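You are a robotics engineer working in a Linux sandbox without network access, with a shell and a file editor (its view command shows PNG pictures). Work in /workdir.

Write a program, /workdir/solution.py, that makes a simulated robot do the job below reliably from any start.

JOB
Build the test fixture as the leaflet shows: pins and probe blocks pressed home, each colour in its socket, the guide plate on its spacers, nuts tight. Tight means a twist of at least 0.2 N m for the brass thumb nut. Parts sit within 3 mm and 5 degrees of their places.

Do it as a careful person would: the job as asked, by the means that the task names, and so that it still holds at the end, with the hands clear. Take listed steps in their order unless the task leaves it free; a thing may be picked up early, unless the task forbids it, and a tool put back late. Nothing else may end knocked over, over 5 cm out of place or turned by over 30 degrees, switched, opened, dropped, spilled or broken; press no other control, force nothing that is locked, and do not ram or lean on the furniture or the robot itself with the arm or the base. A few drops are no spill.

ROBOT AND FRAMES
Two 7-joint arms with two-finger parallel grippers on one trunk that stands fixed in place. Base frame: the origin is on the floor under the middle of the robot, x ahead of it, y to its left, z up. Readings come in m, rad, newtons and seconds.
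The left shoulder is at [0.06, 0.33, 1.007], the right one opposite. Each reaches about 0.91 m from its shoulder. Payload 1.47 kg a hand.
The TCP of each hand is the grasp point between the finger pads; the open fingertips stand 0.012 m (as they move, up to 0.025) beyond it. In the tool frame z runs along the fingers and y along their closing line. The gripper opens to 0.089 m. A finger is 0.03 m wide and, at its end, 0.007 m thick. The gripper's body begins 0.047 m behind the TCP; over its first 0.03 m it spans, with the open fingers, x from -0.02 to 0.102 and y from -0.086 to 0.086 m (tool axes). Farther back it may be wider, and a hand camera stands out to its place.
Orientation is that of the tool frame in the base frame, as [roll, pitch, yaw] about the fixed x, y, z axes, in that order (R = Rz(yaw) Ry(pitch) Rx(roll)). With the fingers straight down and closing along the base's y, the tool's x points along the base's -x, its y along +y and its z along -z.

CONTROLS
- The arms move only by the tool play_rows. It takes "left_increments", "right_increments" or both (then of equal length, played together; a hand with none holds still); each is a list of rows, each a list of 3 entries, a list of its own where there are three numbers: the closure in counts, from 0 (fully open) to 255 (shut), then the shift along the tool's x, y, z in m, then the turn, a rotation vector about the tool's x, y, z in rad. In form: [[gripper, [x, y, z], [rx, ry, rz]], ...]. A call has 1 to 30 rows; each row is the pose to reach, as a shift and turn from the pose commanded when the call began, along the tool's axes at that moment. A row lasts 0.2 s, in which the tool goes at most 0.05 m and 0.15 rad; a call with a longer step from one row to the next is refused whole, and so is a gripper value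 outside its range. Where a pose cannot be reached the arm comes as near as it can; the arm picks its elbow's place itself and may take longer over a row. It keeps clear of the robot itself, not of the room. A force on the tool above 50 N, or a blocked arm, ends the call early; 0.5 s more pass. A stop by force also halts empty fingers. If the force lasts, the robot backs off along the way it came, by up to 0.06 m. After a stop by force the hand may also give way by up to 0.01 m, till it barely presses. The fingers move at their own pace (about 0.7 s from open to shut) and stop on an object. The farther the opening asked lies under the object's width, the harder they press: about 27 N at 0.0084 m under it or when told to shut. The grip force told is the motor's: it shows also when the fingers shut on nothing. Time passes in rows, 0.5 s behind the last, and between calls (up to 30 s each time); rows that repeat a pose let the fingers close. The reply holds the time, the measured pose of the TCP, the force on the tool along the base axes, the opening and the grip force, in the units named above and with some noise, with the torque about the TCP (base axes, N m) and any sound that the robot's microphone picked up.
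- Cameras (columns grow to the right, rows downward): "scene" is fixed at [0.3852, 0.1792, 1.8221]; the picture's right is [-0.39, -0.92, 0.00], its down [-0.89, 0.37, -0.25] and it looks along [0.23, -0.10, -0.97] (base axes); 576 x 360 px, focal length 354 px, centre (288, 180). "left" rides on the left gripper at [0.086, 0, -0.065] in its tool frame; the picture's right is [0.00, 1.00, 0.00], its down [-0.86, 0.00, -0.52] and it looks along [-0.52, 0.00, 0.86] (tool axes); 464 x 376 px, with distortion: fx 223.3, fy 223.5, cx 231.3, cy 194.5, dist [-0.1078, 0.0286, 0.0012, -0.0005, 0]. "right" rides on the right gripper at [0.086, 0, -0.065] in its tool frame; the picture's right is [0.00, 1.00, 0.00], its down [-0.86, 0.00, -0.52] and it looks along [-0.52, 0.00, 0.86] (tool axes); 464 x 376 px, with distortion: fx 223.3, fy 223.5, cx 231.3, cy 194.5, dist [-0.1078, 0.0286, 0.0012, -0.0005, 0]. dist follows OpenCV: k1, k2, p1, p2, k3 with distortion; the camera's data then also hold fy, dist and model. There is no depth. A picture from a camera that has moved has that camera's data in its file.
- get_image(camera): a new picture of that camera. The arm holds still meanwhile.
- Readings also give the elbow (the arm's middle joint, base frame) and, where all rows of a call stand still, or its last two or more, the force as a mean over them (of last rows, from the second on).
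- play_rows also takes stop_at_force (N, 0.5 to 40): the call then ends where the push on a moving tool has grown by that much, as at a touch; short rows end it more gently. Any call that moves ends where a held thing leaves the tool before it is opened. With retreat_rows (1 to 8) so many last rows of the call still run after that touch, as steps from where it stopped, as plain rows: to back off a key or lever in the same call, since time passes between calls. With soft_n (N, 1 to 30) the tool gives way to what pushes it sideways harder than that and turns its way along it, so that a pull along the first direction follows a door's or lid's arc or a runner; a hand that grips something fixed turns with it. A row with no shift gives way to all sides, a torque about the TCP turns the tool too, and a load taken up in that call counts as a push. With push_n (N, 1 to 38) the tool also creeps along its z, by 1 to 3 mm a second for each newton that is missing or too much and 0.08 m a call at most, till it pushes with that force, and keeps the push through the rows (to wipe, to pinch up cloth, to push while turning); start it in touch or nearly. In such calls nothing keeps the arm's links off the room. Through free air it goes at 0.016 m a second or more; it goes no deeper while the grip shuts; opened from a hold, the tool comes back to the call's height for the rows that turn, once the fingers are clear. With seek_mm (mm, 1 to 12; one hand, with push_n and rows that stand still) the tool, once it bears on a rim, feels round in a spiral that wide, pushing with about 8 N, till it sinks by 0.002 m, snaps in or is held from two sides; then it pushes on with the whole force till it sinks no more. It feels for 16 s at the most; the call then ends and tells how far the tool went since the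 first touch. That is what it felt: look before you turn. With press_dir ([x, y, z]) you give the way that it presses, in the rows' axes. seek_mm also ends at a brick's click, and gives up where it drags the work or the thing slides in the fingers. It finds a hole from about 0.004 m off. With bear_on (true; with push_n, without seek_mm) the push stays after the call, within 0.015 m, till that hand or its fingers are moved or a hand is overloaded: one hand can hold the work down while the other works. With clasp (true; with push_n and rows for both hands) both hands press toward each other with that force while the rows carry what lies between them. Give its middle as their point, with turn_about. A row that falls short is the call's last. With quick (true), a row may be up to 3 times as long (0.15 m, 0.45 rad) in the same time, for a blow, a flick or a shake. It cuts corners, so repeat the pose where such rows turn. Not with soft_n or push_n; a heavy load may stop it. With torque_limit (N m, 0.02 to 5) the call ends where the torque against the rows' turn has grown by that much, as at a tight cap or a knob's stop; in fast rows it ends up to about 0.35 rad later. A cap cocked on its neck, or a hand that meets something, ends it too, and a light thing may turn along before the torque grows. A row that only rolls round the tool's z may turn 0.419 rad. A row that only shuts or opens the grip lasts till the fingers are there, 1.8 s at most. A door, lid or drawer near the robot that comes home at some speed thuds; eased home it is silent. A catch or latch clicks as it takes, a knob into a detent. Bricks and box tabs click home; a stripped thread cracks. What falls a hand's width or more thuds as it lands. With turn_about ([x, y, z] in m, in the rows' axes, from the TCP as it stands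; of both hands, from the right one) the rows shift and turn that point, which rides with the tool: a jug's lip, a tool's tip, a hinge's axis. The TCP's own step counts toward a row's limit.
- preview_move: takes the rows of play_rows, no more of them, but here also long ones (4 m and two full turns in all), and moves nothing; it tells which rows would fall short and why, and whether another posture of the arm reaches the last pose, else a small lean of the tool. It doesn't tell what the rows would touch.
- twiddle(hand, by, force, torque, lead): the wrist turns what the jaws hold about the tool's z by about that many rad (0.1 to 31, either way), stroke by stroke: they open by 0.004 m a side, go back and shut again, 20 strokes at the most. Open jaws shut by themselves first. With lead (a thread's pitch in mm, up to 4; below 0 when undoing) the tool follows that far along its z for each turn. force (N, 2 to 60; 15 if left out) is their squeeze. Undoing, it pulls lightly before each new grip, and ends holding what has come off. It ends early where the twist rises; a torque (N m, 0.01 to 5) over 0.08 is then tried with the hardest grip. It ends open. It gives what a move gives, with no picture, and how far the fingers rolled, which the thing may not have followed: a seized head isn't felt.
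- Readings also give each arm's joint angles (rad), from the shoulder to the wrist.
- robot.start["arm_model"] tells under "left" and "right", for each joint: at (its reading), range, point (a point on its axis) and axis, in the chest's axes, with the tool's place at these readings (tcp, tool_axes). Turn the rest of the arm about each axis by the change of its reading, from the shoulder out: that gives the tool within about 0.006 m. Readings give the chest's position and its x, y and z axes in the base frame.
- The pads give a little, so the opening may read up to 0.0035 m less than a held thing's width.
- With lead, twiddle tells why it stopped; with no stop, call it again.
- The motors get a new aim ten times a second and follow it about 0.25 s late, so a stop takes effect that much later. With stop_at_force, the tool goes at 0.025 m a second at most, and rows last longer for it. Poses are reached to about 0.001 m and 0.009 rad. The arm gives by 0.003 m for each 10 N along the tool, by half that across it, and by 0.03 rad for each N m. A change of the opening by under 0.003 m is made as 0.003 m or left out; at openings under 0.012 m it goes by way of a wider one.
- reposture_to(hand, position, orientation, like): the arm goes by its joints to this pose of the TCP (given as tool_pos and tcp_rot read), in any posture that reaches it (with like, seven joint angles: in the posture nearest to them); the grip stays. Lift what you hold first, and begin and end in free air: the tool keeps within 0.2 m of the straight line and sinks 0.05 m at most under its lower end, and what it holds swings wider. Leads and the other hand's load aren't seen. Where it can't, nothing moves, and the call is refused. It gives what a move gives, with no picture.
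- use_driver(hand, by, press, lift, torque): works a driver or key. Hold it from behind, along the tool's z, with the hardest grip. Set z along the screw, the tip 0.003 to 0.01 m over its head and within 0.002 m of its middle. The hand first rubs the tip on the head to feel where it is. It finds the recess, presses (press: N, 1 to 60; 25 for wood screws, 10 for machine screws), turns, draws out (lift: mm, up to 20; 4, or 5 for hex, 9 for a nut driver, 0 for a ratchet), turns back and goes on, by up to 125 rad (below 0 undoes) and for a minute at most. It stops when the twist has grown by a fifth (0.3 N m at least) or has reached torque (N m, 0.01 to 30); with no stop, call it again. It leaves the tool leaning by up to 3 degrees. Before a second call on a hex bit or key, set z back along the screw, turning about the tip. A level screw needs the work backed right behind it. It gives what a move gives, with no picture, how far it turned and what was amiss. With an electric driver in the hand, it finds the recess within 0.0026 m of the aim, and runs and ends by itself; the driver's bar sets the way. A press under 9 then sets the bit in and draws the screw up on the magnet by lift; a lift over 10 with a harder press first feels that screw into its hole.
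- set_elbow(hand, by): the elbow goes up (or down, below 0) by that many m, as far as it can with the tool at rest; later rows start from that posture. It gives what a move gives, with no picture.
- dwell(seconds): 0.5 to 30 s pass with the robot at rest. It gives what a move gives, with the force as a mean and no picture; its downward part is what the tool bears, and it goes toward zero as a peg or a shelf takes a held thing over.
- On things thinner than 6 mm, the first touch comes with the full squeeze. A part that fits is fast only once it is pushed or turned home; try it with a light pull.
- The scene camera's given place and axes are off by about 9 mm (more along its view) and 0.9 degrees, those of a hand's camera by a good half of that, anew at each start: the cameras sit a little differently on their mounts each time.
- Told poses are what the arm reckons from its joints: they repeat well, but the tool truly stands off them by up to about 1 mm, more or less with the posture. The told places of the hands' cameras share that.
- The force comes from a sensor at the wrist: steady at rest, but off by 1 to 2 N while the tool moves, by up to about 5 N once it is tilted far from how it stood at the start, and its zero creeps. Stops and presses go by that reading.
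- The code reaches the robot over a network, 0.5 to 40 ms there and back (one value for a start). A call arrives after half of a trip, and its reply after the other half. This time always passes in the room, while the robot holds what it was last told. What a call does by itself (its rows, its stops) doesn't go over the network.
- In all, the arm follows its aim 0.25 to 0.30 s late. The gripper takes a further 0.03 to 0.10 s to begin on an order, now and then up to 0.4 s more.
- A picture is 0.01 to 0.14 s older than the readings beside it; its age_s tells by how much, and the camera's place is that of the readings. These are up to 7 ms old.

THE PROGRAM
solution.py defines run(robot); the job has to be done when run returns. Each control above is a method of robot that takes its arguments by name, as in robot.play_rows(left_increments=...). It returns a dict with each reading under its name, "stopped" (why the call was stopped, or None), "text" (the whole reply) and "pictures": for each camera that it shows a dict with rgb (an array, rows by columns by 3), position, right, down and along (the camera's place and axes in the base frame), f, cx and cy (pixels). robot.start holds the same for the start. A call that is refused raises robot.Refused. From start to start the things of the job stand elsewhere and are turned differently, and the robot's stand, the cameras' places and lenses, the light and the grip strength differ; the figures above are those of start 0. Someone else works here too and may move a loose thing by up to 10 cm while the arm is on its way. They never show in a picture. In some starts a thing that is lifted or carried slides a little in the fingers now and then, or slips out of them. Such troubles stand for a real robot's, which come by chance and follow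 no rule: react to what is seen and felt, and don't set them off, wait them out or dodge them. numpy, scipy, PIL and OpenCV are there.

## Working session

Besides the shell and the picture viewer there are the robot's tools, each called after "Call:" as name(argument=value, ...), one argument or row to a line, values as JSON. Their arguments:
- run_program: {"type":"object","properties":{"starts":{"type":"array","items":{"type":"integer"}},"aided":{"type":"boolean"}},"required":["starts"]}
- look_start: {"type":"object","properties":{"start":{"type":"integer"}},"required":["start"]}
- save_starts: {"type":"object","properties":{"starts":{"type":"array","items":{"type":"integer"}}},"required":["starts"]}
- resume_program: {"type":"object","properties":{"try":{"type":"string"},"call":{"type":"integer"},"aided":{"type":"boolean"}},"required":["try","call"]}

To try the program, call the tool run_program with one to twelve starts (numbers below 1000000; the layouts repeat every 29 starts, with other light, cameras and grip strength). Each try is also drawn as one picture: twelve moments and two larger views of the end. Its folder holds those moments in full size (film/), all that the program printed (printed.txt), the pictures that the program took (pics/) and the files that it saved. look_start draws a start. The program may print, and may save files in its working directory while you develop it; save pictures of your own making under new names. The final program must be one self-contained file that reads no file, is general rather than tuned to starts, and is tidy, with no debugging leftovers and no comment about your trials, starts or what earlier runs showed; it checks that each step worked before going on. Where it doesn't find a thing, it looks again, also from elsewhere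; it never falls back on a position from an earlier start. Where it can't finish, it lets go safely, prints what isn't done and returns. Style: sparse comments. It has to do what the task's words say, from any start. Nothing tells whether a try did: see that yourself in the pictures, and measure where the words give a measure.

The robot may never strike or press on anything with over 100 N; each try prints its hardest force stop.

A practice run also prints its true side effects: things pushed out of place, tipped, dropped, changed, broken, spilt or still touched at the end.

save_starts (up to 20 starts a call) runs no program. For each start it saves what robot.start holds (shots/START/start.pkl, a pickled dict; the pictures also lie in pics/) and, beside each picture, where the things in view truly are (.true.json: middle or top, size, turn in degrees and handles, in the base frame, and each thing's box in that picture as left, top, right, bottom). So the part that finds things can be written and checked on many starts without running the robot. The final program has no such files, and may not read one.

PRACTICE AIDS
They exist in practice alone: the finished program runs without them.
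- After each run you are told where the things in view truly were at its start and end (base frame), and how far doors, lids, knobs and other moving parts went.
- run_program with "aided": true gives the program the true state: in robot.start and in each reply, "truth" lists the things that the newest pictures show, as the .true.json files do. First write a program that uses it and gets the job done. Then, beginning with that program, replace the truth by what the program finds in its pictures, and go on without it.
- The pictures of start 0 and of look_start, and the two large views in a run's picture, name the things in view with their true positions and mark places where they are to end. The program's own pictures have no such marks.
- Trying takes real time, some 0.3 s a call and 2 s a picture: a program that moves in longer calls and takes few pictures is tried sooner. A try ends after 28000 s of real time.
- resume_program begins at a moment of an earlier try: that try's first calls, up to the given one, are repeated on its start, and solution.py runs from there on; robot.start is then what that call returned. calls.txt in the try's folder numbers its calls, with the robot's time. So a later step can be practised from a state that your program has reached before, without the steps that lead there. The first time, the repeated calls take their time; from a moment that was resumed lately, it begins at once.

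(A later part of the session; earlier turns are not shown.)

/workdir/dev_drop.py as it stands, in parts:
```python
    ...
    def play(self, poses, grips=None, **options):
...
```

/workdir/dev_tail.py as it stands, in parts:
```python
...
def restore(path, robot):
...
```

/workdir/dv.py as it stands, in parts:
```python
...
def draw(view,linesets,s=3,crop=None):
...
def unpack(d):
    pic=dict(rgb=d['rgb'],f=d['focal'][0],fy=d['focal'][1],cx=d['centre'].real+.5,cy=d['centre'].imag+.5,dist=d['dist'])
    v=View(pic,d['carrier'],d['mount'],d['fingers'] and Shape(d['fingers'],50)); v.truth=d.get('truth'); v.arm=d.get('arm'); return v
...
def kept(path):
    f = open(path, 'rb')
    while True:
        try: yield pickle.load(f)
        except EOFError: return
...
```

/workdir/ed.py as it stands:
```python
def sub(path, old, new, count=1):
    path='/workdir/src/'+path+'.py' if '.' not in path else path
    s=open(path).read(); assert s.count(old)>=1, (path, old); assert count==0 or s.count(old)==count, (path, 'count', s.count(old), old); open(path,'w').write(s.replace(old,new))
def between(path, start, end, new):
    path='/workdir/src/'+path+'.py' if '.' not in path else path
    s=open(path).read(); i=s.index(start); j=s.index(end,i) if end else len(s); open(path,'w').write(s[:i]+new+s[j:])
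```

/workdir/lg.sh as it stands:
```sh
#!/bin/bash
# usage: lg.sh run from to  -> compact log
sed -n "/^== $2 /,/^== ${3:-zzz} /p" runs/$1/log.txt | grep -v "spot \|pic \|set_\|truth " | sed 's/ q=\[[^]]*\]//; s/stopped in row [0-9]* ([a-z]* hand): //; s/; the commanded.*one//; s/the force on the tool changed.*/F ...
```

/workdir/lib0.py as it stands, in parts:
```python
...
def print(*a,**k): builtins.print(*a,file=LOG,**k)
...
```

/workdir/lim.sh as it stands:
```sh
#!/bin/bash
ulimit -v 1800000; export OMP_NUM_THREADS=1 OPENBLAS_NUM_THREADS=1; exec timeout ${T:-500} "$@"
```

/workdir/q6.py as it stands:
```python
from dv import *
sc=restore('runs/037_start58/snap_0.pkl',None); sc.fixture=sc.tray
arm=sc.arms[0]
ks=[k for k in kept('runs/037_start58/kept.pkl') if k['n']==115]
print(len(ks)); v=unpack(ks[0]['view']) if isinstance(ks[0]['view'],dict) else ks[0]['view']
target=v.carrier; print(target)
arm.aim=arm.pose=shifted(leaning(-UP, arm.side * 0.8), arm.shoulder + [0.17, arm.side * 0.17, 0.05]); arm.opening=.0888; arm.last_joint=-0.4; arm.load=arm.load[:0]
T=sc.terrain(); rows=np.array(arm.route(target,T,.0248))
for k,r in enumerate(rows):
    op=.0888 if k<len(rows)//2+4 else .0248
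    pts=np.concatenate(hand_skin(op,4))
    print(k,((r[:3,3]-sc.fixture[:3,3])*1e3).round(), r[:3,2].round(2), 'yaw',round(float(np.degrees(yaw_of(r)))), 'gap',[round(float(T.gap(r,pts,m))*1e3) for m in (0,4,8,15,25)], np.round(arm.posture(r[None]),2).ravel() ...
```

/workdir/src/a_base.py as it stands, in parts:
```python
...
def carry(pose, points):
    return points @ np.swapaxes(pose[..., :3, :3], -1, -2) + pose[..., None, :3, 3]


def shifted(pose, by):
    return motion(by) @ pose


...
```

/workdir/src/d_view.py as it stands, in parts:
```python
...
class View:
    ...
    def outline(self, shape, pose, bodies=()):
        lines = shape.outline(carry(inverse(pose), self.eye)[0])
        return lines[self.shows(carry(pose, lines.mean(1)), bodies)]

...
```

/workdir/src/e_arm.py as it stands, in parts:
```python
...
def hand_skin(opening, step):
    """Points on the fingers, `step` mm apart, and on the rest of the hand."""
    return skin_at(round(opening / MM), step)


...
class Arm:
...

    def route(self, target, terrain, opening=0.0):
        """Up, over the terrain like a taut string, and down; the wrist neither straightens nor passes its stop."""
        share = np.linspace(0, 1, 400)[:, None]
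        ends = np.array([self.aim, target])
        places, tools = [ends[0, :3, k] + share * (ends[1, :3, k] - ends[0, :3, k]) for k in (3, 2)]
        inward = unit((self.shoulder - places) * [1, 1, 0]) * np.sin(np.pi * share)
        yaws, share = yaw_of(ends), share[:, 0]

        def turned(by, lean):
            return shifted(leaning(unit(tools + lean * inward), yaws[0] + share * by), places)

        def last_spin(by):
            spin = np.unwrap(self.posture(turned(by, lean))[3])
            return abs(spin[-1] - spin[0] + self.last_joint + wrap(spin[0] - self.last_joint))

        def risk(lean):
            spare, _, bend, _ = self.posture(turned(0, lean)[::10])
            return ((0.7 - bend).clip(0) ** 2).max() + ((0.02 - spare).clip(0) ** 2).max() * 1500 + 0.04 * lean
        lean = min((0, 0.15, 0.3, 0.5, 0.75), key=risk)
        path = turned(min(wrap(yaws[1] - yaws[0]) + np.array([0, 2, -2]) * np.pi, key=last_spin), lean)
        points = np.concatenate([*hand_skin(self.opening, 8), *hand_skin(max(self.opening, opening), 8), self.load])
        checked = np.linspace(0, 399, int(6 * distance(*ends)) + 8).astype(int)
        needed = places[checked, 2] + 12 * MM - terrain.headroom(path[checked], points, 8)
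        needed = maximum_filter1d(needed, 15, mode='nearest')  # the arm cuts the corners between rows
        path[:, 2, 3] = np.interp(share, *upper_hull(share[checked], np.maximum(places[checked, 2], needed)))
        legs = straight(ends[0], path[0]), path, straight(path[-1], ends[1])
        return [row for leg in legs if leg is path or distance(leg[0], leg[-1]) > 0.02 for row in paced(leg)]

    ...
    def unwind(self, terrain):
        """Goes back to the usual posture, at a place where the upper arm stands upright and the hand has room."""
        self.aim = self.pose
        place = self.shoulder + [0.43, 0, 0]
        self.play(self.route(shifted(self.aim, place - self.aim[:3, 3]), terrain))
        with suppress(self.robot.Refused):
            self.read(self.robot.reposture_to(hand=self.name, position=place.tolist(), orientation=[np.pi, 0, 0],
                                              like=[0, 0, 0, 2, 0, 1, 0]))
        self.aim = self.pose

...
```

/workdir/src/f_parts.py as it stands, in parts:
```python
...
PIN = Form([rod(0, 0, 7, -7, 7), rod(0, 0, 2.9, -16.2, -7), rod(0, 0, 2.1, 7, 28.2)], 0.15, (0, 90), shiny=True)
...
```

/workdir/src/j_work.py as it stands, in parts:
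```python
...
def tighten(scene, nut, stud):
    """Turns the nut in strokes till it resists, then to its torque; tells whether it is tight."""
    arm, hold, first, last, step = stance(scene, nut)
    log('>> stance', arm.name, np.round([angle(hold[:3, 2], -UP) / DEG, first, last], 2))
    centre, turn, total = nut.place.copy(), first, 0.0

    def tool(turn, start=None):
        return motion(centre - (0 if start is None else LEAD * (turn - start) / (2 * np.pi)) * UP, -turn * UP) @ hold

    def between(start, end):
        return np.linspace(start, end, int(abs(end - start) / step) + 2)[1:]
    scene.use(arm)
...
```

```bash
cd /workdir && python3 - <<'EOF'
from ed import *
sub('e_arm',"""        points = np.concatenate([*hand_skin(self.opening, 8), *hand_skin(max(self.opening, opening), 8), self.load])
""","""        points = np.concatenate([part for each in np.linspace(self.opening, opening, 3) for part in hand_skin(each, 8)] + [self.load])
""")
sub('e_arm',"def route(self, target, terrain, opening=0.0):","def route(self, target, terrain, opening):")
sub('e_arm',"self.play(self.route(shifted(self.aim, place - self.aim[:3, 3]), terrain))","self.play(self.route(shifted(self.aim, place - self.aim[:3, 3]), terrain, self.opening))")
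EOF
./lim.sh python3 q6.py | tail -9; V=1 W=190 ./lg.sh 037_start71 1 | head -70
```

```text
12 [-12. 162. 128.] [ 0.18 -0.2  -0.96] yaw -28 gap [124, 122, 120, 106, 66] [0.11 0.22 0.88 0.44]
13 [ 23. 138. 118.] [ 0.19 -0.22 -0.96] yaw -33 gap [106, 106, 106, 103, 93] [0.08 0.23 0.9  0.51]
14 [ 58. 114. 108.] [ 0.2  -0.23 -0.95] yaw -39 gap [35, 33, 31, 29, 29] [0.05 0.23 0.94 0.58]
15 [93. 90. 99.] [ 0.22 -0.25 -0.94] yaw -45 gap [71, 60, 43, 19, 19] [0.02 0.23 1.03 0.64]
16 [112.  77.  93.] [ 0.22 -0.26 -0.94] yaw -48 gap [102, 102, 78, 65, 47] [0.   0.22 1.15 0.65]
17 [118.  73.  92.] [ 0.23 -0.26 -0.94] yaw -49 gap [109, 100, 100, 77, 48] [-0.    0.21  1.22  0.65]
18 [118.  73.  60.] [ 0.23 -0.26 -0.94] yaw -49 gap [78, 69, 69, 45, 17] [0.   0.22 1.13 0.67]
19 [118.  73.  42.] [ 0.23 -0.26 -0.94] yaw -49 gap [60, 51, 51, 27, -1] [0.   0.23 1.07 0.69]
20 [118.  73.  36.] [ 0.23 -0.26 -0.94] yaw -49 gap [54, 45, 45, 21, -7] [0.   0.23 1.06 0.69]
== 1 call 167 t=272 real=520
  #168 t=276 l play 17 p=[0.3714, -0.2608, 0.8305] op=0.0887 F=[-0.3, 0.4, 0.3]  
  #169 t=277 l play 1 p=[0.3716, -0.2607, 0.8307] op=0.0887 F=[-0.3, 0.3, 0.3]  
  #170 t=278 l play 1 p=[0.3732, -0.2635, 0.8299] op=0.0887 F=[0.0, -0.2, 0.2]  
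  #171 t=278 l play 1 p=[0.3736, -0.2636, 0.8292] op=0.0887 F=[-0.3, -0.1, 0.3]  
  #173 t=282 l play 12 p=[0.3538, -0.2379, 0.8305] op=0.0887 F=[-0.3, 0.0, 0.4]  
  #174 t=282 l play 1 p=[0.3538, -0.238, 0.8305] op=0.0887 F=[-0.2, 0.1, 0.4]  
   fixture [-0.1 -0.1  0.1] [-0.    0.    0.36] 0.73 335
   seen []
  #176 t=286 l play 3 p=[0.3513, -0.193, 0.8223] op=0.0887 F=[-0.3, 0.0, 0.2]  
  #177 t=287 l play 1 p=[0.3511, -0.1929, 0.8221] op=0.0887 F=[-0.4, 0.2, 0.2]  
  #179 t=289 l play 8 p=[0.3441, -0.2044, 0.8273] op=0.0887 F=[-0.5, 0.0, 0.6]  
  #180 t=290 l play 1 p=[0.3442, -0.2045, 0.8274] op=0.0887 F=[-0.5, 0.1, 0.5]  
   fixture [-0.6 -0.4  0.1] [-0.   -0.    0.09] 0.66 439
   seen []
  #182 t=295 l play 13 p=[0.3872, 0.258, 0.8292] op=0.0887 F=[-0.4, 0.0, 0.4]  
  #184 t=297 l play 1 p=[0.3874, 0.2577, 0.8292] op=0.0887 F=[-0.5, 0.1, 0.3]  
  #186 t=299 l play 10 p=[0.4069, 0.2355, 0.839] op=0.0887 F=[-0.2, -0.1, 0.0]  
  #187 t=300 l play 1 p=[0.4071, 0.2356, 0.839] op=0.0887 F=[-0.1, 0.0, 0.1]  
   fixture [0. 0. 0.] [ 0.    0.   -0.06] 0.0 0
   seen [('nut', [-145.0, 287.0, -38.0], 0.68)]
  #189 t=306 l play 15 p=[0.3911, -0.3608, 0.8263] op=0.0887 F=[0.0, -0.1, 0.2]  
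  #190 t=307 l play 1 p=[0.3912, -0.3609, 0.8265] op=0.0887 F=[-0.1, -0.1, 0.4]  
  #192 t=310 l play 10 p=[0.4135, -0.3705, 0.8298] op=0.0887 F=[-0.6, 0.5, 0.0]  
  #193 t=310 l play 1 p=[0.4135, -0.3705, 0.8302] op=0.0887 F=[-0.5, 0.4, 0.1]  
   fixture [-0.1 -1.9 -0.1] [ 0.   -0.    0.06] 0.64 90
   seen [('yellow block', [-138.0, -354.0, -37.0], 0.49)]
  #195 t=316 l play 17 p=[0.3554, 0.2766, 0.821] op=0.0887 F=[-0.4, -0.3, 0.5]  
  #196 t=317 l play 1 p=[0.3554, 0.2766, 0.8214] op=0.0887 F=[-0.4, -0.1, 0.3]  
  #198 t=320 l play 10 p=[0.3657, 0.2259, 0.8283] op=0.0887 F=[-0.3, 0.1, 0.1]  
  #199 t=321 l play 1 p=[0.3658, 0.2259, 0.8283] op=0.0887 F=[-0.2, 0.0, 0.1]  
   fixture [0. 0. 0.] [ 0.    0.   -0.06] 0.0 0
   seen []
  #201 t=323 l play 8 p=[0.3635, 0.2249, 0.8207] op=0.0887 F=[-0.5, 0.1, 0.4]  
  #202 t=324 l play 1 p=[0.3635, 0.2246, 0.8208] op=0.0887 F=[-0.4, 0.0, 0.3]  
  #204 t=327 l play 10 p=[0.356, 0.1729, 0.8276] op=0.0887 F=[-0.4, -0.1, 0.0]  
  #205 t=327 l play 1 p=[0.3561, 0.1731, 0.8275] op=0.0887 F=[-0.2, -0.1, 0.2]  
  #206 t=328 l play 1 p=[0.3549, 0.1744, 0.829] op=0.0887 F=[-0.2, 0.0, -0.1]  
  #207 t=329 l play 1 p=[0.355, 0.1743, 0.8291] op=0.0887 F=[-0.1, 0.1, -0.1]  
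   fixture [0. 0. 0.] [ 0.    0.   -0.06] 0.0 0
   seen []
  #209 t=332 l play 8 p=[0.372, 0.142, 0.8219] op=0.0887 F=[-0.1, 0.0, 0.2]  
  #210 t=332 l play 1 p=[0.3717, 0.1416, 0.8222] op=0.0887 F=[-0.1, 0.1, 0.3]  
  #212 t=335 l play 10 p=[0.3469, 0.0967, 0.829] op=0.0887 F=[0.0, 0.0, 0.0]  
  #213 t=336 l play 1 p=[0.3468, 0.0967, 0.829] op=0.0887 F=[-0.1, 0.0, 0.1]  
   fixture [ 0.4 -1.2  0. ] [ 0.  0. -0.] 0.24 43
   seen []
  #215 t=339 l play 8 p=[0.3698, -0.1671, 0.8264] op=0.0887 F=[0.0, 0.0, 0.3]  
  #216 t=340 l play 1 p=[0.3699, -0.1667, 0.8266] op=0.0887 F=[0.1, 0.0, 0.4]  
  #217 t=340 l play 1 p=[0.3705, -0.1676, 0.8248] op=0.0887 F=[0.0, 0.3, 0.1]  
  #218 t=341 l play 1 p=[0.3709, -0.1672, 0.8247] op=0.0887 F=[-0.3, 0.0, 0.3]  
  #220 t=344 l play 12 p=[0.3515, -0.1406, 0.8261] op=0.0887 F=[-0.1, -0.1, 0.2]  
  #221 t=345 l play 1 p=[0.3513, -0.1407, 0.826] op=0.0887 F=[-0.2, 0.0, 0.2]  
   fixture [ 0.4 -0.5  0.3] [ 0.   -0.   -0.49] 0.75 893
   seen []
  #223 t=348 l play 6 p=[0.3423, -0.3358, 0.8198] op=0.0887 F=[-0.3, -0.1, 0.1]  
  #224 t=348 l play 1 p=[0.3423, -0.3356, 0.82] op=0.0887 F=[-0.1, -0.1, 0.2]  
  #226 t=351 l play 12 p=[0.3135, -0.346, 0.823] op=0.0887 F=[-0.4, 0.3, 0.3]  
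  #227 t=352 l play 1 p=[0.3136, -0.3459, 0.8233] op=0.0887 F=[-0.5, 0.3, 0.4]  
   fixture [-0.2 -1.5 -0.1] [ 0.    0.   -0.24] 0.61 116
   seen []
  #229 t=356 l play 7 p=[0.3026, -0.3664, 0.8261] op=0.0887 F=[-0.4, -0.1, 0.0]  
  #230 t=356 l play 1 p=[0.3027, -0.3664, 0.826] op=0.0887 F=[-0.3, 0.1, 0.0]  
   seen []
  #232 t=361 l play 9 p=[0.3465, -0.0404, 0.8335] op=0.0887 F=[-0.2, 0.2, 0.3]  
  #234 t=363 l play 1 p=[0.3465, -0.0409, 0.8334] op=0.0887 F=[-0.1, -0.1, 0.3]  
  #236 t=365 l play 10 p=[0.3441, -0.0262, 0.8307] op=0.0887 F=[-0.2, 0.2, -0.1]  
  #237 t=366 l play 1 p=[0.3442, -0.0261, 0.8306] op=0.0887 F=[-0.1, 0.2, 0.2]  
   fixture [-0.2  0.5 -0. ] [ 0.   -0.   -0.28] 0.35 207
   seen [('nut', [-135.0, 51.0, -38.0], 0.69)]
```

```bash
cd /workdir && grep -v "spot \|pic \|set_" runs/037_start71/log.txt | sed -n '/acquaint right/,/^== 1 /p' | sed 's/ q=\[[^]]*\]//; s/stopped in row [0-9]* ([a-z]* hand): //; s/; the commanded.*one//; s/the force on the tool changed.*/FORCE/' | tail -n +18 | cut -c1-330 | grep -v "play 1 .*F=[^ ]* [^ ]* [^ ]* *$"
```

```text
   ahead blue block [  -1. -172.  -37.] 1.8
   ahead red block [ 115. -167.  -37.] 0.2
   ahead spacer [119.  57. -30.] 0.0
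== 0 call 80 t=126 real=321
  #81 t=158 r play 10 p=[0.3509, -0.2625, 0.815] op=0.0887 F=[0.1, -0.1, -0.1]  
  #85 t=164 r play 15 p=[0.3237, -0.2233, 0.8199] op=0.0887 F=[0.0, 0.2, 0.1]  
   fixture [0.5 0.  0. ] [0.   0.   0.13] 0.14 26
   seen [('pin', [-199.0, -160.0, -47.0], 0.44)]
>> plan pin [-199. -160.  -47.] lG6.3[a90 x-24 d1]
  #88 t=170 r play 10 p=[0.2287, -0.5001, 1.0578] op=0.0887 F=[-0.1, 0.1, 0.0]  
  #89 t=174 l play 20 p=[0.3587, -0.2012, 0.8214] op=0.0167 F=[-0.1, 0.1, 0.4]  
      truth confirm [-0.4  0.9  0.4] tilt 90 vs 90
   confirm pin [0.6 1.6 0.3] [-1.  -0.2 -6.7] 0.34
  #95 t=178 l play 2 p=[0.354, -0.201, 0.8104] op=0.0167 F=[-0.1, 0.3, 0.8]  
  #96 t=180 l play 2 stop_at_force=5 p=[0.3457, -0.2026, 0.7791] op=0.0167 F=[-0.1, 0.1, 0.6]  
   approach off [-1.   0.2 -0.7]
  #99 t=183 l play 3 p=[0.3574, -0.1999, 0.8232] op=0.0161 F=[-0.2, 0.1, 0.2]  thud
  #100 t=187 l play 15 p=[0.4885, 0.3298, 1.0079] op=0.0161 F=[-0.3, -0.2, 0.4]  thud, thud, thud
  #101 t=190 l repo position=[0.49 0.33 1.01] orientation=[3.14 0.   0.  ] like=[0 0 0 2 0 1 0] p=[0.4898, 0.3295, 1.0068] op=0.0161 F=[0.0, 0.1, 0.4]  
  #102 t=192 l play 9 p=[0.2297, 0.5015, 1.0567] op=0.0161 F=[0.0, 0.2, 0.2]  
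  #105 t=196 r play 12 p=[0.6141, -0.4274, 0.8174] op=0.0887 F=[-0.1, 0.0, 0.0]  
  #108 t=200 r play 12 p=[0.6155, -0.4571, 0.8229] op=0.0887 F=[-0.3, 0.6, -0.1]  
   fixture [0. 0. 0.] [ 0.   -0.    0.02] 0.0 0
   seen [('pin', [96.0, -380.0, -47.0], 0.43)]
>> plan pin [  96. -380.  -47.] rRAKE19.4[a90 x-29 d-5t]
  #111 t=204 r play 4 p=[0.6612, -0.4292, 0.831] op=0.0 F=[0.3, 0.2, -0.4]  
      truth confirm [ 0.4  0.5 -0.3] tilt 90 vs 90
   confirm pin [0.7 1.  0.4] [ 0.5 -1.8 -1.6] 0.45
  #114 t=206 r play 2 p=[0.6618, -0.4277, 0.8185] op=0.0 F=[0.1, 0.3, -0.1]  
  #115 t=208 r play 2 stop_at_force=5 p=[0.6616, -0.428, 0.7861] op=0.0 F=[0.1, 0.0, 0.0]  
   approach off [0.1 0.1 0. ]
  #116 t=210 r play 2 stop_at_force=6 p=[0.6404, -0.4494, 0.786] op=0.0 F=[0.3, -0.1, -0.1]  
  #117 t=211 r play 3 p=[0.6403, -0.4491, 0.8318] op=0.0 F=[0.0, 0.1, -0.1]  
  #118 t=212 r play 4 p=[0.5898, -0.4779, 0.8145] op=0.0887 F=[0.3, 0.2, -0.1]  
  #121 t=216 r play 12 p=[0.6204, -0.4884, 0.8208] op=0.0887 F=[-0.2, 0.4, 0.0]  
   fixture [0. 0. 0.] [ 0.   -0.    0.02] 0.0 0
   seen [('pin', [79.0, -395.0, -47.0], 0.35)]
>> plan pin [  79. -395.  -47.] rR7.5[a80 x4 d3]
  #124 t=222 r play 11 p=[0.6239, -0.4649, 0.8261] op=0.0264 F=[0.1, 0.0, 0.3]  
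      truth confirm [ 0.3  0.  -0. ] tilt 90 vs 90
   confirm pin [1.  0.4 0.4] [ 0.2 -0.3  0.7] 0.48
  #127 t=224 r play 2 p=[0.6245, -0.4652, 0.8129] op=0.0264 F=[0.3, 0.1, 0.0]  
  #128 t=225 r play 2 stop_at_force=5 p=[0.6242, -0.4646, 0.781] op=0.0264 F=[0.2, 0.2, 0.2]  
   approach off [-0.3  0.1  0.7]
  #130 t=227 r play 2 p=[0.624, -0.4648, 0.806] op=0.0139 F=[0.7, 0.2, -0.2]  
  #131 t=232 r play 20 p=[0.4029, 0.0947, 0.8005] op=0.0139 F=[-0.1, 0.1, -0.2]  
      truth hand [-0.5  0.1 -0.7] tilt 90 vs 90
   in hand [-0.7 -0.3 -0. ] [ 0.2 -0.3 -0.4] 0.41
  #135 t=234 r play 2 stop_at_force=4 p=[0.4044, 0.0959, 0.7889] op=0.0139 F=[0.0, -0.1, 0.6] FORCE
   lowered 0.2 [0.  0.4]
  #137 t=236 r play 3 p=[0.4047, 0.0955, 0.8343] op=0.022 F=[0.1, 0.1, 0.1]  
      truth confirm [0.1 0.8 0.4] tilt 90 vs 90
   confirm pin [0.  0.9 0.3] [ 0.6 -1.1 -1.1] 0.43
>> plan pin [-140.  166.  -39.] lG3.3[a86 x-25 d2]
  #140 t=241 r play 17 p=[0.2306, -0.5009, 1.0585] op=0.022 F=[0.2, 0.3, -0.1]  
  #144 t=247 l play 13 p=[0.4306, 0.1095, 0.8313] op=0.0161 F=[-0.2, 0.1, 0.3]  
      truth confirm [ 0.  -0.1  0.4] tilt 90 vs 90
   confirm pin [0.3 0.1 0.6] [-0.3  0.5 -0.2] 0.51
  #150 t=251 l play 2 p=[0.4274, 0.1089, 0.818] op=0.0161 F=[-0.2, 0.0, 0.5]  
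  #151 t=253 l play 2 stop_at_force=5 p=[0.4273, 0.1091, 0.7856] op=0.0161 F=[-0.4, -0.3, 0.2]  
   approach off [-0.6 -0.1  0. ]
  #153 t=255 l play 2 p=[0.4277, 0.1092, 0.8106] op=0.004 F=[-0.1, 0.1, 0.2]  
  #154 t=260 l play 23 p=[0.5649, 0.0204, 0.8691] op=0.004 F=[-1.1, -0.5, 0.1]  
      truth hand [-0.1 -0.2 -0.5] tilt 0 vs 0
   in hand [ 0.   0.  -0.6] [ 0.9 -1.5  0. ] 0.13
   fixture [-0.4 -0.   0.1] [ 0.    0.   -0.06] 0.68 2129
  #158 t=264 l play 2 p=[0.5645, 0.0201, 0.8631] op=0.004 F=[-1.0, -0.1, -0.1]  
  #159 t=265 l play 2 stop_at_force=4 p=[0.5643, 0.0189, 0.8545] op=0.004 F=[1.0, -2.2, -2.1] FORCE
   lowered 5.9 [-0.4 -1.4]
  #160 t=266 l play 2 p=[0.5654, 0.0188, 0.8541] op=0.004 F=[-0.6, -0.3, 5.9]  
      lean [-0.2  0.  -0.3]
  #161 t=267 l play 2 p=[0.5647, 0.0191, 0.8525] op=0.004 F=[1.2, -1.5, 9.7]  
      lean [-0.5 -0.4  0.1]
  #162 t=268 l play 2 p=[0.5645, 0.0185, 0.8474] op=0.004 F=[2.0, -1.6, 10.5]  snap
  #163 t=269 l play 2 p=[0.5645, 0.0183, 0.8476] op=0.004 F=[2.3, -3.3, -4.3]  
   pressed -1.0 [-0.2 -2. ] 1
  #165 t=271 l play 3 p=[0.5645, 0.0196, 0.8945] op=0.0121 F=[-1.0, -0.3, 0.0]  
      truth confirm [ 0.3 -1.2  0.2] tilt 3 vs 0
   confirm pin [ 0.3 -0.9 -0. ] [-3.7  0.3 -0. ] 0.39
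== 1 call 167 t=272 real=520
```

```bash
cd /workdir && sed -n '/>> plan pin \[-199/,/#101/p' runs/037_start71/log.txt | cut -c1-220; cat > q7.py <<'EOF'
from dv import *
ks=[k for k in kept('runs/037_start71/kept.pkl') if 88<k['n']<100]
k=ks[0]; v=unpack(k['view']); p=k['pose']
sc=restore('runs/037_start71/snap_0.pkl',None)
print(p); print(v.carrier); print(sc.fixture[:3,3])
im=draw(v,[carry(p,v.outline(PIN.shape,p))],2); cv2.imwrite('v/a.png',im)
EOF
./lim.sh python3 q7.py
```

```text
>> plan pin [-199. -160.  -47.] lG6.3[a90 x-24 d1]
  #88 t=170 r play 10 p=[0.2287, -0.5001, 1.0578] op=0.0887 F=[-0.1, 0.1, 0.0] q=[-0.2, -0.9, -0.4, 2.4, -0.3, 1.6, 0.4]  
  #89 t=174 l play 20 p=[0.3587, -0.2012, 0.8214] op=0.0167 F=[-0.1, 0.1, 0.4] q=[-1.6, -0.9, 2.3, 1.4, 0.9, 1.3, 2.3]  
  #90 t=175 l play 1 p=[0.3588, -0.201, 0.8217] op=0.0167 F=[-0.1, 0.3, 0.3] q=[-1.6, -0.9, 2.3, 1.4, 0.9, 1.3, 2.3]  
  #91 t=176 l play 1 p=[0.3561, -0.2011, 0.8228] op=0.0167 F=[-0.2, 0.0, 0.5] q=[-1.6, -0.9, 2.3, 1.4, 0.9, 1.3, 2.3]  
  #92 t=177 l play 1 p=[0.3564, -0.2011, 0.8227] op=0.0167 F=[0.0, 0.0, 0.5] q=[-1.6, -0.9, 2.3, 1.4, 0.9, 1.3, 2.3]  
  #93 t=177 l play 1 p=[0.3564, -0.2011, 0.8227] op=0.0167 F=[-0.2, -0.1, 0.3] q=[-1.6, -0.9, 2.3, 1.4, 0.9, 1.3, 2.3]  
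  #94 pic left
      truth confirm [-0.4  0.9  0.4] tilt 90 vs 90
   confirm pin [0.6 1.6 0.3] [-1.  -0.2 -6.7] 0.34
  #95 t=178 l play 2 p=[0.354, -0.201, 0.8104] op=0.0167 F=[-0.1, 0.3, 0.8] q=[-1.6, -0.9, 2.3, 1.4, 0.9, 1.3, 2.3]  
  #96 t=180 l play 2 stop_at_force=5 p=[0.3457, -0.2026, 0.7791] op=0.0167 F=[-0.1, 0.1, 0.6] q=[-1.6, -1.0, 2.3, 1.5, 1.0, 1.3, 2.3]  
   approach off [-1.   0.2 -0.7]
  #97 t=181 l play 1 p=[0.3463, -0.202, 0.78] op=0.0 F=[-0.1, 0.6, 1.8] q=[-1.5, -1.0, 2.3, 1.5, 1.0, 1.3, 2.3]  
  #98 t=182 l play 1 p=[0.3463, -0.202, 0.78] op=0.0161 F=[-0.2, -0.1, 0.5] q=[-1.5, -1.0, 2.3, 1.5, 1.0, 1.3, 2.3]  
  #99 t=183 l play 3 p=[0.3574, -0.1999, 0.8232] op=0.0161 F=[-0.2, 0.1, 0.2] q=[-1.6, -0.9, 2.2, 1.4, 0.9, 1.3, 2.3]  thud
  #100 t=187 l play 15 p=[0.4885, 0.3298, 1.0079] op=0.0161 F=[-0.3, -0.2, 0.4] q=[-1.9, -0.3, 1.7, 1.8, 0.3, 1.6, 1.6]  thud, thud, thud
  #101 t=190 l repo position=[0.49 0.33 1.01] orientation=[3.14 0.   0.  ] like=[0 0 0 2 0 1 0] p=[0.4898, 0.3295, 1.0068] op=0.0161 F=[0.0, 0.1, 0.4] q=[-0.0, -0.2, 0.0, 2.1, 0.0, 1.2, 0.0]  
[[-0.    0.97 -0.24  0.35]
 [ 0.    0.24  0.97 -0.23]
 [ 1.    0.   -0.    0.76]
 [ 0.    0.    0.    1.  ]]
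[[-0.24  0.94 -0.25  0.36]
 [ 0.97  0.23 -0.07 -0.2 ]
 [-0.   -0.26 -0.97  0.82]
 [ 0.    0.    0.    1.  ]]
[ 0.55 -0.07  0.8 ]
```

View /workdir/v/a.png

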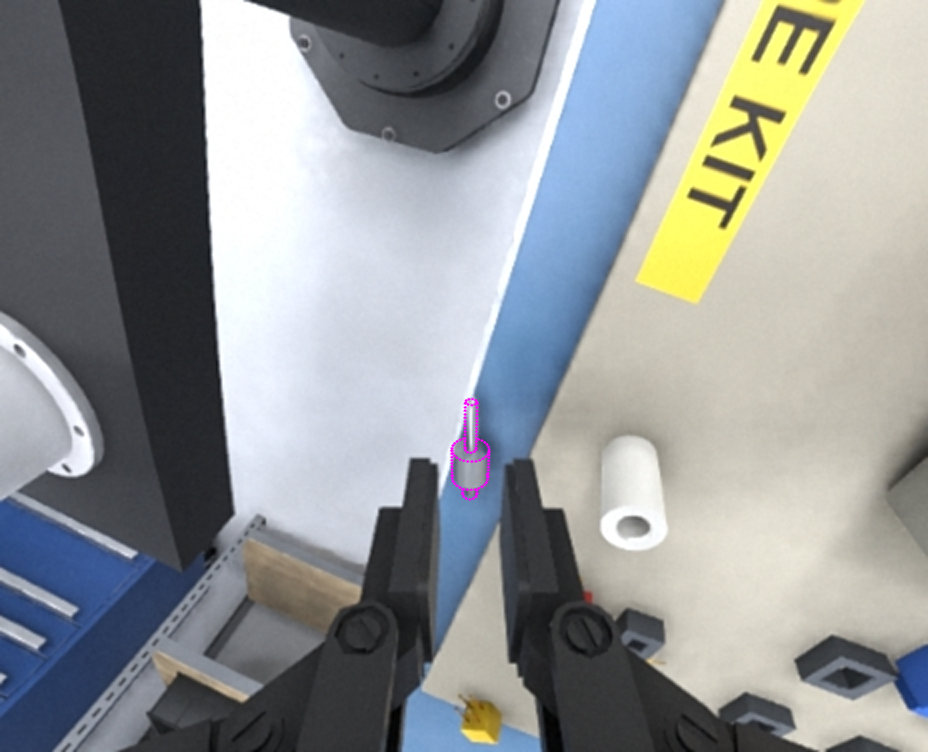

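```bash
cd /workdir && grep -n "^== " runs/037_start59/log.txt | tail -2; sed -n '/^== 10 /,$p' runs/037_start59/log.txt | grep "spot.*\[-1[6-8][0-9]\. *-[2-5][0-9]\. " | cut -c1-120 | head -20; echo; for s in 58 69 65 71 83 59; do grep -h "spot.*\[-1[5-8][0-9]\. *-\?[0-7]\?[0-9]\. .*yellow" runs/037_start$s/log.txt | awk '{printf "%s%s%s ", $3,$4,$NF}'; echo; done
```

```text
798:== 9 call 521 t=774 real=1104
866:== 10 call 564 t=835 real=1212
      spot 9.00 [-178.  -42.  -37.] ('yellow block', 0.39)
      spot 0.57 [-162.  -28.  -36.] ('yellow block', 0.4)
      spot 0.52 [-166.  -36.  -36.] ('yellow block', 0.34)
      spot 0.45 [-166.  -36.  -36.] ('yellow block', 0.36)
      spot 9.00 [-178.  -42.  -36.] ('yellow block', 0.38)
      spot 0.40 [-162.  -32.  -36.] None
      spot 0.52 [-166.  -32.  -36.] ('yellow block', 0.39)
      spot 0.59 [-166.  -28.  -36.] ('yellow block', 0.34)
      spot 0.45 [-166.  -32.  -36.] ('yellow block', 0.36)
      spot 0.15 [-162.  -56.  -36.] None
      spot 9.00 [-178.  -42.  -37.] ('yellow block', 0.32)
      spot 0.38 [-162.  -36.  -36.] ('yellow block', 0.32)
      spot 0.39 [-162.  -36.  -36.] ('yellow block', 0.31)
      spot 0.48 [-166.  -32.  -36.] ('yellow block', 0.35)
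      spot 0.18 [-166.  -56.  -36.] None
      spot 9.00 [-178.  -42.  -37.] ('yellow block', 0.38)
      spot 0.29 [-166.  -36.  -36.] ('yellow block', 0.35)
      spot 0.43 [-162.  -36.  -36.] ('yellow block', 0.33)

[-162.36.0.26) [-162.-32.0.32) 
[-171.16.0.29) [-166.-12.0.28) [-162.-8.0.26) [-154.16.0.3) [-166.-4.0.28) [-166.-40.0.29) [-166.-56.0.29) [-161.0.0.3) 
[-162.-12.0.26) 
[-162.-32.0.3) [-166.0.0.29) [-166.-48.0.25) [-162.-4.0.26) 
[-166.1.0.32) [-166.-35.0.27) [-164.-31.0.27) 
[-162.-28.0.33) [-178.-42.0.39) [-162.-28.0.4) [-166.-36.0.34) [-166.-4.0.3) [-166.-36.0.36) [-163.8.0.29) [-178.-42.0.38) [-163.8.0.26) [-166.-32.0.39) [-163.8.0.27) [-166.-28.0.34) [-158.-32.0.37) [-166.16.0.25) [-166.12.0.3) [-166.-32.0.36) [-163.8.0.25) [-178.-42.0.32) [-162.-36.0.32) [-163.8.0.29) [-162.-36.0.31) [-158.-32.0.3) [-166.36.0.29) [-166.0.0.25) [-166.0.0.28) [-166.4.0.3) [-166.-32.0.35) [-178.-42.0.38) [-166.-36.0.35) [-162.-36.0.33) 
```

```bash
cd /workdir && for s in 69 65 83 59; do echo "-- $s"; grep -h "^>> \|^== \|revised\|shoulder\|turns\|left the\|slipped\|anew" runs/037_start$s/log.txt | sed 's/ call [0-9]*//; s/ real=.*//; s/>> plan //; s/ block//; s/\[a[^]]*\]//; s/  */ /g; s/^ #.*\(left the\|slipped\).*/SLIP/; s/>> stance//' | tr '\n' ';' | sed 's/== /\n/g' | cut -c1-330; echo; done
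```

```text
-- 69
blue [109. 114. -37.] lR13.9skew20;red [123. -5. -38.] rR8.5skew15;
0 t=218;pin [ -12. -152. -39.] rR7.4;pin [-99. 185. -39.] lG2.3;
1 t=289;pin [-127. -337. -39.] rG2.1;
2 t=339;blue [-142. 150. -37.] lS5.8;blue [-18. 90. 16.] rG1.4;
3 t=420;blue [ -67. -158. -37.] rS5.1;blue [ 19. -90. 16.] rG0.5;
4 t=480;blue [ -58. -360. -37.] rS4.1;blue [ 18. -90. 16.] rG0.3;
5 t=538;red [-142. -115. -37.] rS4.2;red [ 19. -90. 16.] rG0.4;
6 t=591;red [ 87. -221. -37.] rR10.0;red [-141. -114. -37.] rS4.2;red [ 18. -91. 16.] rG0.3;
7 t=664;red [-100. -234. -37.] rS6.8;red [ 20. -90. 16.] rG0.4;
8 t=720;yellow [ 25. -152. -37.] rR8.0;yellow [-142. -115. -37.] rS4.2;yellow [ 19. -91. 16.] rG0.3;
9 t=795;yellow [ 95. -134. -37.] rR8.2;yellow [-142. -114. -37.] rS4.2;yellow [ 18. -91. 16.] rG0.2;
10 t=872;yellow [-170. -197. -37.] lS6.1;SLIP;yellow [-150. -194. -37.] lS7.9;yellow [-17. 91. 16.] rG1.3;
11 t=993;spacer [-132. 85. -30.] rG0.1;
12 t=1035;spacer [-38. 217. -30.] rG0.3;
13 t=1070;spacer [-158. 238. -30.] rG0.1;
14 t=1110;spacer [-160. -6. -30.] rG0.7;
15 t=1159;plate [ 55. 256. -34.] lG1.3;
16 t=1195;nut [-84. 292. -38.] rG1.0; right [0. 3.67 8.64]; turns 6.14 True;
17 t=1346;nut [-164. 293. -38.] rG0.0;SLIP;nut [-75. 167. -33.] rRAKE32.4;nut [-72. 177. -31.] rR11.8skew15; revised 6.8 [0.5544 0.0452 0.7702];nut [-139. 166. -34.] rG1.2;nut [-193. 366. -45.] rG0.3; revised 0.0 [ 0.6373 -0.028 0.8571]; right [0. 3.23 8.38]; turns 6.06 True;
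18 t=1600;nut [-142. 161. -33.] rG1.8; revised 50.0 [ 0.636 -0.2116 0.8571]; right [0. 3.49 8.73]; turns 6.12 True;
19 t=1769;nut [-162. 40. -38.] rG0.3; right [24. 4.8 6.89]; turns 6.14 True;
20 t=2244; right [0. 3.67 8.64]; turns 0.08 True; right [0. 3.23 8.38]; turns 0.08 True; right [0. 3.49 8.73]; turns 0.08 True; right [24. 4.8 6.89]; turns 0.08 True;

-- 65

0 t=114;pin [129. -7. -40.] rR10.7END;pin [-119. 205. -39.] lG2.3;
1 t=212;pin [ 122. -325. -38.] rR5.9;pin [-119. 206. -39.] rG1.5;
2 t=282;blue [ -78. -196. -38.] rS4.7;blue [ 19. -90. 16.] rG1.0;
3 t=345;blue [ 122. -263. -36.] rR10.3;blue [-120. 206. -37.] rS4.3;blue [ 18. -92. 16.] rG0.5;
4 t=431;blue [ -58. -346. -37.] rS4.2;blue [ 18. -90. 16.] rG0.2;
5 t=487;red [ 126. -221. -37.] rS5.7;red [ 19. -91. 16.] rG0.6;
6 t=545;red [ 85. -341. -38.] rR8.8;red [-120. 205. -37.] rS4.2;red [ 19. -91. 16.] rG0.3;
7 t=624;red [ 38. -385. -45.] rS5.4;red [ 18. -90. 16.] rG0.4;
8 t=690;yellow [ -85. -144. -37.] rR7.2;yellow [-141. -114. -37.] rS4.3;yellow [ 18. -90. 16.] rG0.5;
9 t=772;yellow [-125. -291. -37.] rS6.1;yellow [ 18. -90. 16.] rG0.2;
10 t=830;yellow [-202. 41. -45.] rS14.3skew20;yellow [ 16. -89. 16.] rG0.5;
11 t=886;spacer [-111. -13. -30.] rG0.3;
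12 t=921;spacer [-102. 270. -30.] rG0.3;
13 t=960;spacer [-94. 313. -29.] rG0.4;
14 t=1001;spacer [-169. 151. -30.] rG0.7;
15 t=1042;plate [ 55. 256. -34.] lG1.0;
16 t=1078;nut [-123. 86. -37.] rG0.8; right [6. 4.71 7.42]; turns 6.01 True;
17 t=1292;nut [-45. 188. -37.] rG0.1; right [0. 3.14 8.38]; turns 6.1 True;
18 t=1410;nut [-194. 212. -45.] rG0.1; right [0. 3.4 8.64]; turns 6.13 True;
19 t=1529;nut [-170. 390. -45.] rG0.5; left [24. 5.67 7.77]; turns 6.14 True;
20 t=1752; right [6. 4.71 7.42]; turns 0.08 True; right [0. 3.14 8.38]; turns 0.08 True; right [0. 3.4 8.64]; turns 0.08 True; left [24. 5.67 7.77]; turns 0.08 True;

-- 83
red [ 134. -148. -37.] rR6.2skew15;
0 t=192; fixture anew [ 0.5 -0.2 -0.4] [-0. -0.03 0.02] 0.71 2537;pin [-143. -313. -38.] rR7.3;pin [-120. 125. -39.] lG2.3;
1 t=298;pin [ -81. -326. -39.] rG1.5;
2 t=524; fixture anew [-0.2 0.1 -0.3] [ 0.14 -0.59 0.11] 0.66 2553;blue [-116. -357. -37.] rS4.4;blue [ 19. -90. 16.] rG0.7;
3 t=603;blue [-126. -214. -37.] rR10.4;blue [-101. -335. -37.] rS4.2;blue [ 19. -90. 16.] rG0.5;
4 t=673;blue [ 8. -381. -43.] rG4.8;
5 t=713;red [ -94. -178. -38.] rS4.5;red [ 18. -91. 16.] rG0.4;
6 t=768;red [-121. 207. -37.] rS4.1;red [ 19. -90. 16.] rG0.3;
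7 t=828;red [ 148. -278. -41.] rG3.1;
8 t=862;yellow [ -37. -383. -44.] rS5.3;yellow [ 19. -90. 16.] rG0.3;
9 t=919;yellow [ 56. -344. -37.] rS6.5;yellow [ 19. -90. 16.] rG0.2;
10 t=976;yellow [-190. -313. -41.] rG3.5;
11 t=1019;spacer [-194. -112. -37.] rG0.3;
12 t=1058;spacer [-106. 277. -30.] rG0.2;
13 t=1095;spacer [-66. 389. -38.] rG1.3;
14 t=1138;spacer [-169. 392. -45.] lG3.6;
15 t=1184;plate [ 54. 256. -33.] lG0.7;
16 t=1214;nut [-170. 140. -37.] rG0.7; right [0. 3.67 8.55]; turns 6.14 True;
17 t=1356;nut [154. 237. -45.] lG0.8; left [0. 4.19 9.42]; turns 6.09 True;
18 t=1477;nut [-198. 267. -42.] lG3.4; right [0. 3.49 8.73]; turns 6.06 True;
19 t=1613;nut [-147. -58. -38.] rG0.3; right [24. 4.8 6.89]; turns 6.15 True;
20 t=1854; right [0. 3.67 8.55]; turns 0.16 True; right [0. 3.23 8.38]; turns 0.08 True; right [0. 3.49 8.73]; turns 0.08 True; right [24. 4.8 6.89]; turns 0.08 True;

-- 59

0 t=131;pin [ 107. -128. -38.] rR6.6;pin [-141. 144. -39.] lG2.6;
1 t=227;pin [ 100. -354. -39.] rR4.8;pin [-139. 147. -39.] rG1.6;
2 t=296;blue [ 27. -148. -37.] rR8.7;blue [-140. 145. -37.] rS5.0;blue [ 19. -89. 16.] rG0.4;
3 t=381;blue [ 22. -212. -37.] rS7.6;blue [ 19. -91. 16.] rG0.4;
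4 t=438;blue [-195. -293. -43.] lS7.1;blue [-18. 89. 16.] lG1.0;
5 t=512;red [ 28. -356. -37.] rS4.2;red [ 18. -89. 16.] rG0.3;
6 t=582;red [ -65. -382. -45.] rS7.9;red [ 19. -91. 16.] rG0.3;
7 t=646;red [-197. -151. -45.] rS7.1;red [ 19. -90. 16.] rG0.4;
8 t=709;yellow [ -64. -265. -37.] rS6.0;yellow [ 18. -90. 16.] rG0.3;
9 t=774;yellow [ -73. -307. -37.] rS4.3;yellow [ 19. -91. 16.] rG0.3;
10 t=835; fixture anew [0.1 0.3 0.3] [ 0.03 -0.08 0.07] 0.66 2111; fixture anew [0.1 0.2 0.6] [-0.11 -0.21 0.13] 0.57 2116;
```

```bash
cd /workdir && W=200 ./lg.sh 037_start83 1 2 | head -40; W=200 ./lg.sh 037_start69 17 19 | head -70
```

```text
== 1 call 185 t=298 real=500
   fixture [-0.1  1.  -0.1] [ 0.   -0.    0.39] 0.67 190
   seen []
   fixture [ 0.7  1.4 -0.1] [-0.   -0.   -0.16] 0.63 371
   seen [('nut', [-203.0, 268.0, -41.0], 0.51)]
   fixture [-0.   0.3  0. ] [-0.   -0.    0.26] 0.06 11
   seen []
   seen []
   fixture [0. 0. 0.] [0.   0.   0.21] 0.0 0
   seen [('red block', [149.0, -278.0, -40.0], 0.44)]
   fixture [ 0.2  0.8 -0. ] [ 0.   -0.   -0.03] 0.7 2449
   seen [('nut', [-147.0, -56.0, -38.0], 0.56)]
   fixture [-0.2  0.7 -0.2] [ 0.   -0.    0.25] 0.73 1162
   seen []
   fixture [0.2 1.9 0.1] [-0.   0.   0.1] 0.74 791
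   seen []
   fixture [0. 0. 0.] [0.   0.   0.21] 0.0 0
   seen [('yellow block', [-36.0, -383.0, -43.0], 0.39), ('blue block', [8.0, -380.0, -43.0], 0.38)]
   seen [('nut', [-198.0, 268.0, -41.0], 0.46), ('yellow block', [-162.0, 21.0, -28.0], 0.32), ('yellow block', [-164.0, -30.0, -36.0], 0.27), ('red block', [-120.0, 207.0, -37.0], 0.45), ('spacer', [
   fixture [0. 0. 0.] [0.   0.   0.21] 0.0 0
   seen [('pin', [-81.0, -326.0, -39.0], 0.38), ('blue block', [-116.0, -356.0, -36.0], 0.42)]
>> plan pin [ -81. -326.  -39.] rG1.5[a90 x-24 d3]
   confirm pin [0.4 1.3 0.3] [ 0.5 -0.1  0.7] 0.5
   approach off [-0.2 -0.4 -0.9]
   in hand [ 0.1 -0.  -0.9] [ 0.9 -0.2 -0.1] 0.05
   fixture [0.4 0.9 0.2] [0.   0.   0.08] 0.64 2069
   lowered 6.7 [-0.3  0.1]
      lean [ 0.2 -0.1  0. ]
      lean [ 0.4 -0.4 -0.1]
   pressed 0.6 [-0.7  0.3] 1
   confirm pin [-0.6 -0.3  0. ] [1.5 0.6 0. ] 0.37
== 2 call 317 t=524 real=815
== 17 call 869 t=1346 real=1945
   fixture [0. 0. 0.] [0.   0.   0.04] 0.0 0
   seen [('nut', [-164.0, 293.0, -38.0], 0.59)]
>> plan nut [-164.  293.  -38.] rG0.0[a0 x-0 d5]
   confirm nut [-0.1  0.6  0.8] [ 0.3  2.3 -0. ] 0.72
   approach off [0.6 0.8 0.5]
   seen [('nut', [-75.0, 167.0, -31.0], 0.49)]
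   fixture [-0.5 -0.6 -0.1] [ 0.   -0.   -0.55] 0.61 406
   seen []
   fixture [-0.1 -1.2  0.1] [ 0.    0.   -0.39] 0.53 629
   seen [('nut', [-75.0, 167.0, -33.0], 0.56)]
>> plan nut [-75. 167. -33.] rRAKE32.4[a149 x-20 d-9t]
   confirm nut [-0.3 -0.3  0.3] [ 1.2 -0.8  0.8] 0.54
   approach off [-0.2  0.1  0.2]
   fixture [-0.6 -1.   0. ] [-0.   -0.   -0.48] 0.69 182
   seen [('nut', [-72.0, 177.0, -31.0], 0.55)]
>> plan nut [-72. 177. -31.] rR11.8skew15[a140 x-10 d7]
   confirm nut [-0.5 -0.6 -0.2] [-1.8  1.4 -1.1] 0.49
   approach off [ 0.3 -1.1 -0.4]
   in hand [-0.2  0.1 -0.3] [ 0.6 -5.8  1.6] 0.57
   revised 6.8 [0.5544 0.0452 0.7702]
   in hand [-0.1 -0.2  0.1] [ 0.2  0.  -0. ] 0.38
   lowered 2.2 [-0.1 -0.6]
   confirm nut [0.9 1.1 0.3] [ 0.2  0.7 -1.3] 0.39
>> plan nut [-139.  166.  -34.] rG1.2[a-70 x2 d3]
   confirm nut [-1.4 -3.   0.3] [ 0.6  1.7 -4.4] 0.22
   fixture [0. 0. 0.] [0.   0.   0.04] 0.0 0
   seen [('nut', [-193.0, 366.0, -45.0], 0.64)]
>> plan nut [-193.  366.  -45.] rG0.3[a10 x8 d3]
   confirm nut [ 0.4 -0.   0.5] [ 1.4 -2.   0. ] 0.7
   approach off [-0.6  0.4 -1.4]
   in hand [-0.1 -0.1  0. ] [ 0.5 -5.8 -0. ] 0.66
   fixture [ 0.1 -1.3 -0. ] [-0.    0.   -0.52] 0.72 254
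   revised 0.0 [ 0.6373 -0.028   0.8571]
   in hand [-0.  -0.1  0. ] [ 0.  -0.4 -0. ] 0.64
   fixture [-0.3 -1.3 -0. ] [-0.   -0.   -0.72] 0.7 216
   lowered 0.3 [-0.3 -0.2]
   pressed 0.3 [-0.3 -0.2] 0
   confirm nut [ 0.7 -0.   0.6] [0.9 1.8 0. ] 0.66
>> stance right [0.   3.23 8.38]
   fixture [-0.5 -0.2  0.1] [-0.    0.   -0.53] 0.54 1040
   turns 6.06 True
== 18 call 996 t=1600 real=2303
   fixture [ 1.1  0.2 -0. ] [-0.   -0.    0.21] 0.47 544
   seen []
   seen []
   seen [('nut', [-141.0, 160.0, -33.0], 0.57), ('spacer', [-218.0, 247.0, -40.0], 0.4)]
   fixture [ 1.   0.6 -0.1] [-0.   -0.    0.18] 0.42 543
   seen [('nut', [-142.0, 161.0, -33.0], 0.56)]
>> plan nut [-142.  161.  -33.] rG1.8[a90 x-2 d4]
   confirm nut [ 1.3 -0.4  0.1] [-1.3 -3.3  1.4] 0.73
   approach off [-0.9  0.1  0.2]
   in hand [ 0.  -0.2  0.9] [-2.8 -6.8  1.2] 0.84
   fixture [ 0.2 -0.1  0.1] [ 0.   -0.   -0.46] 0.32 272
   revised 50.0 [ 0.636  -0.2116  0.8571]
   in hand [ 0.1 -0.1  0.2] [-0.1 -0.3  0.4] 0.83
   fixture [-0.2 -0.  -0.1] [ 0.   -0.   -0.43] 0.36 274
   lowered 2.4 [ 0.3 -1. ]
   pressed 2.4 [ 0.3 -1. ] 0
   confirm nut [ 0.  -0.5  0.5] [ 1.4  1.1 -0. ] 0.7
>> stance right [0.   3.49 8.73]
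   fixture [0.  0.3 0.1] [ 0.    0.   -0.57] 0.47 986
   turns 6.12 True
== 19 call 1063 t=1769 real=2564
```

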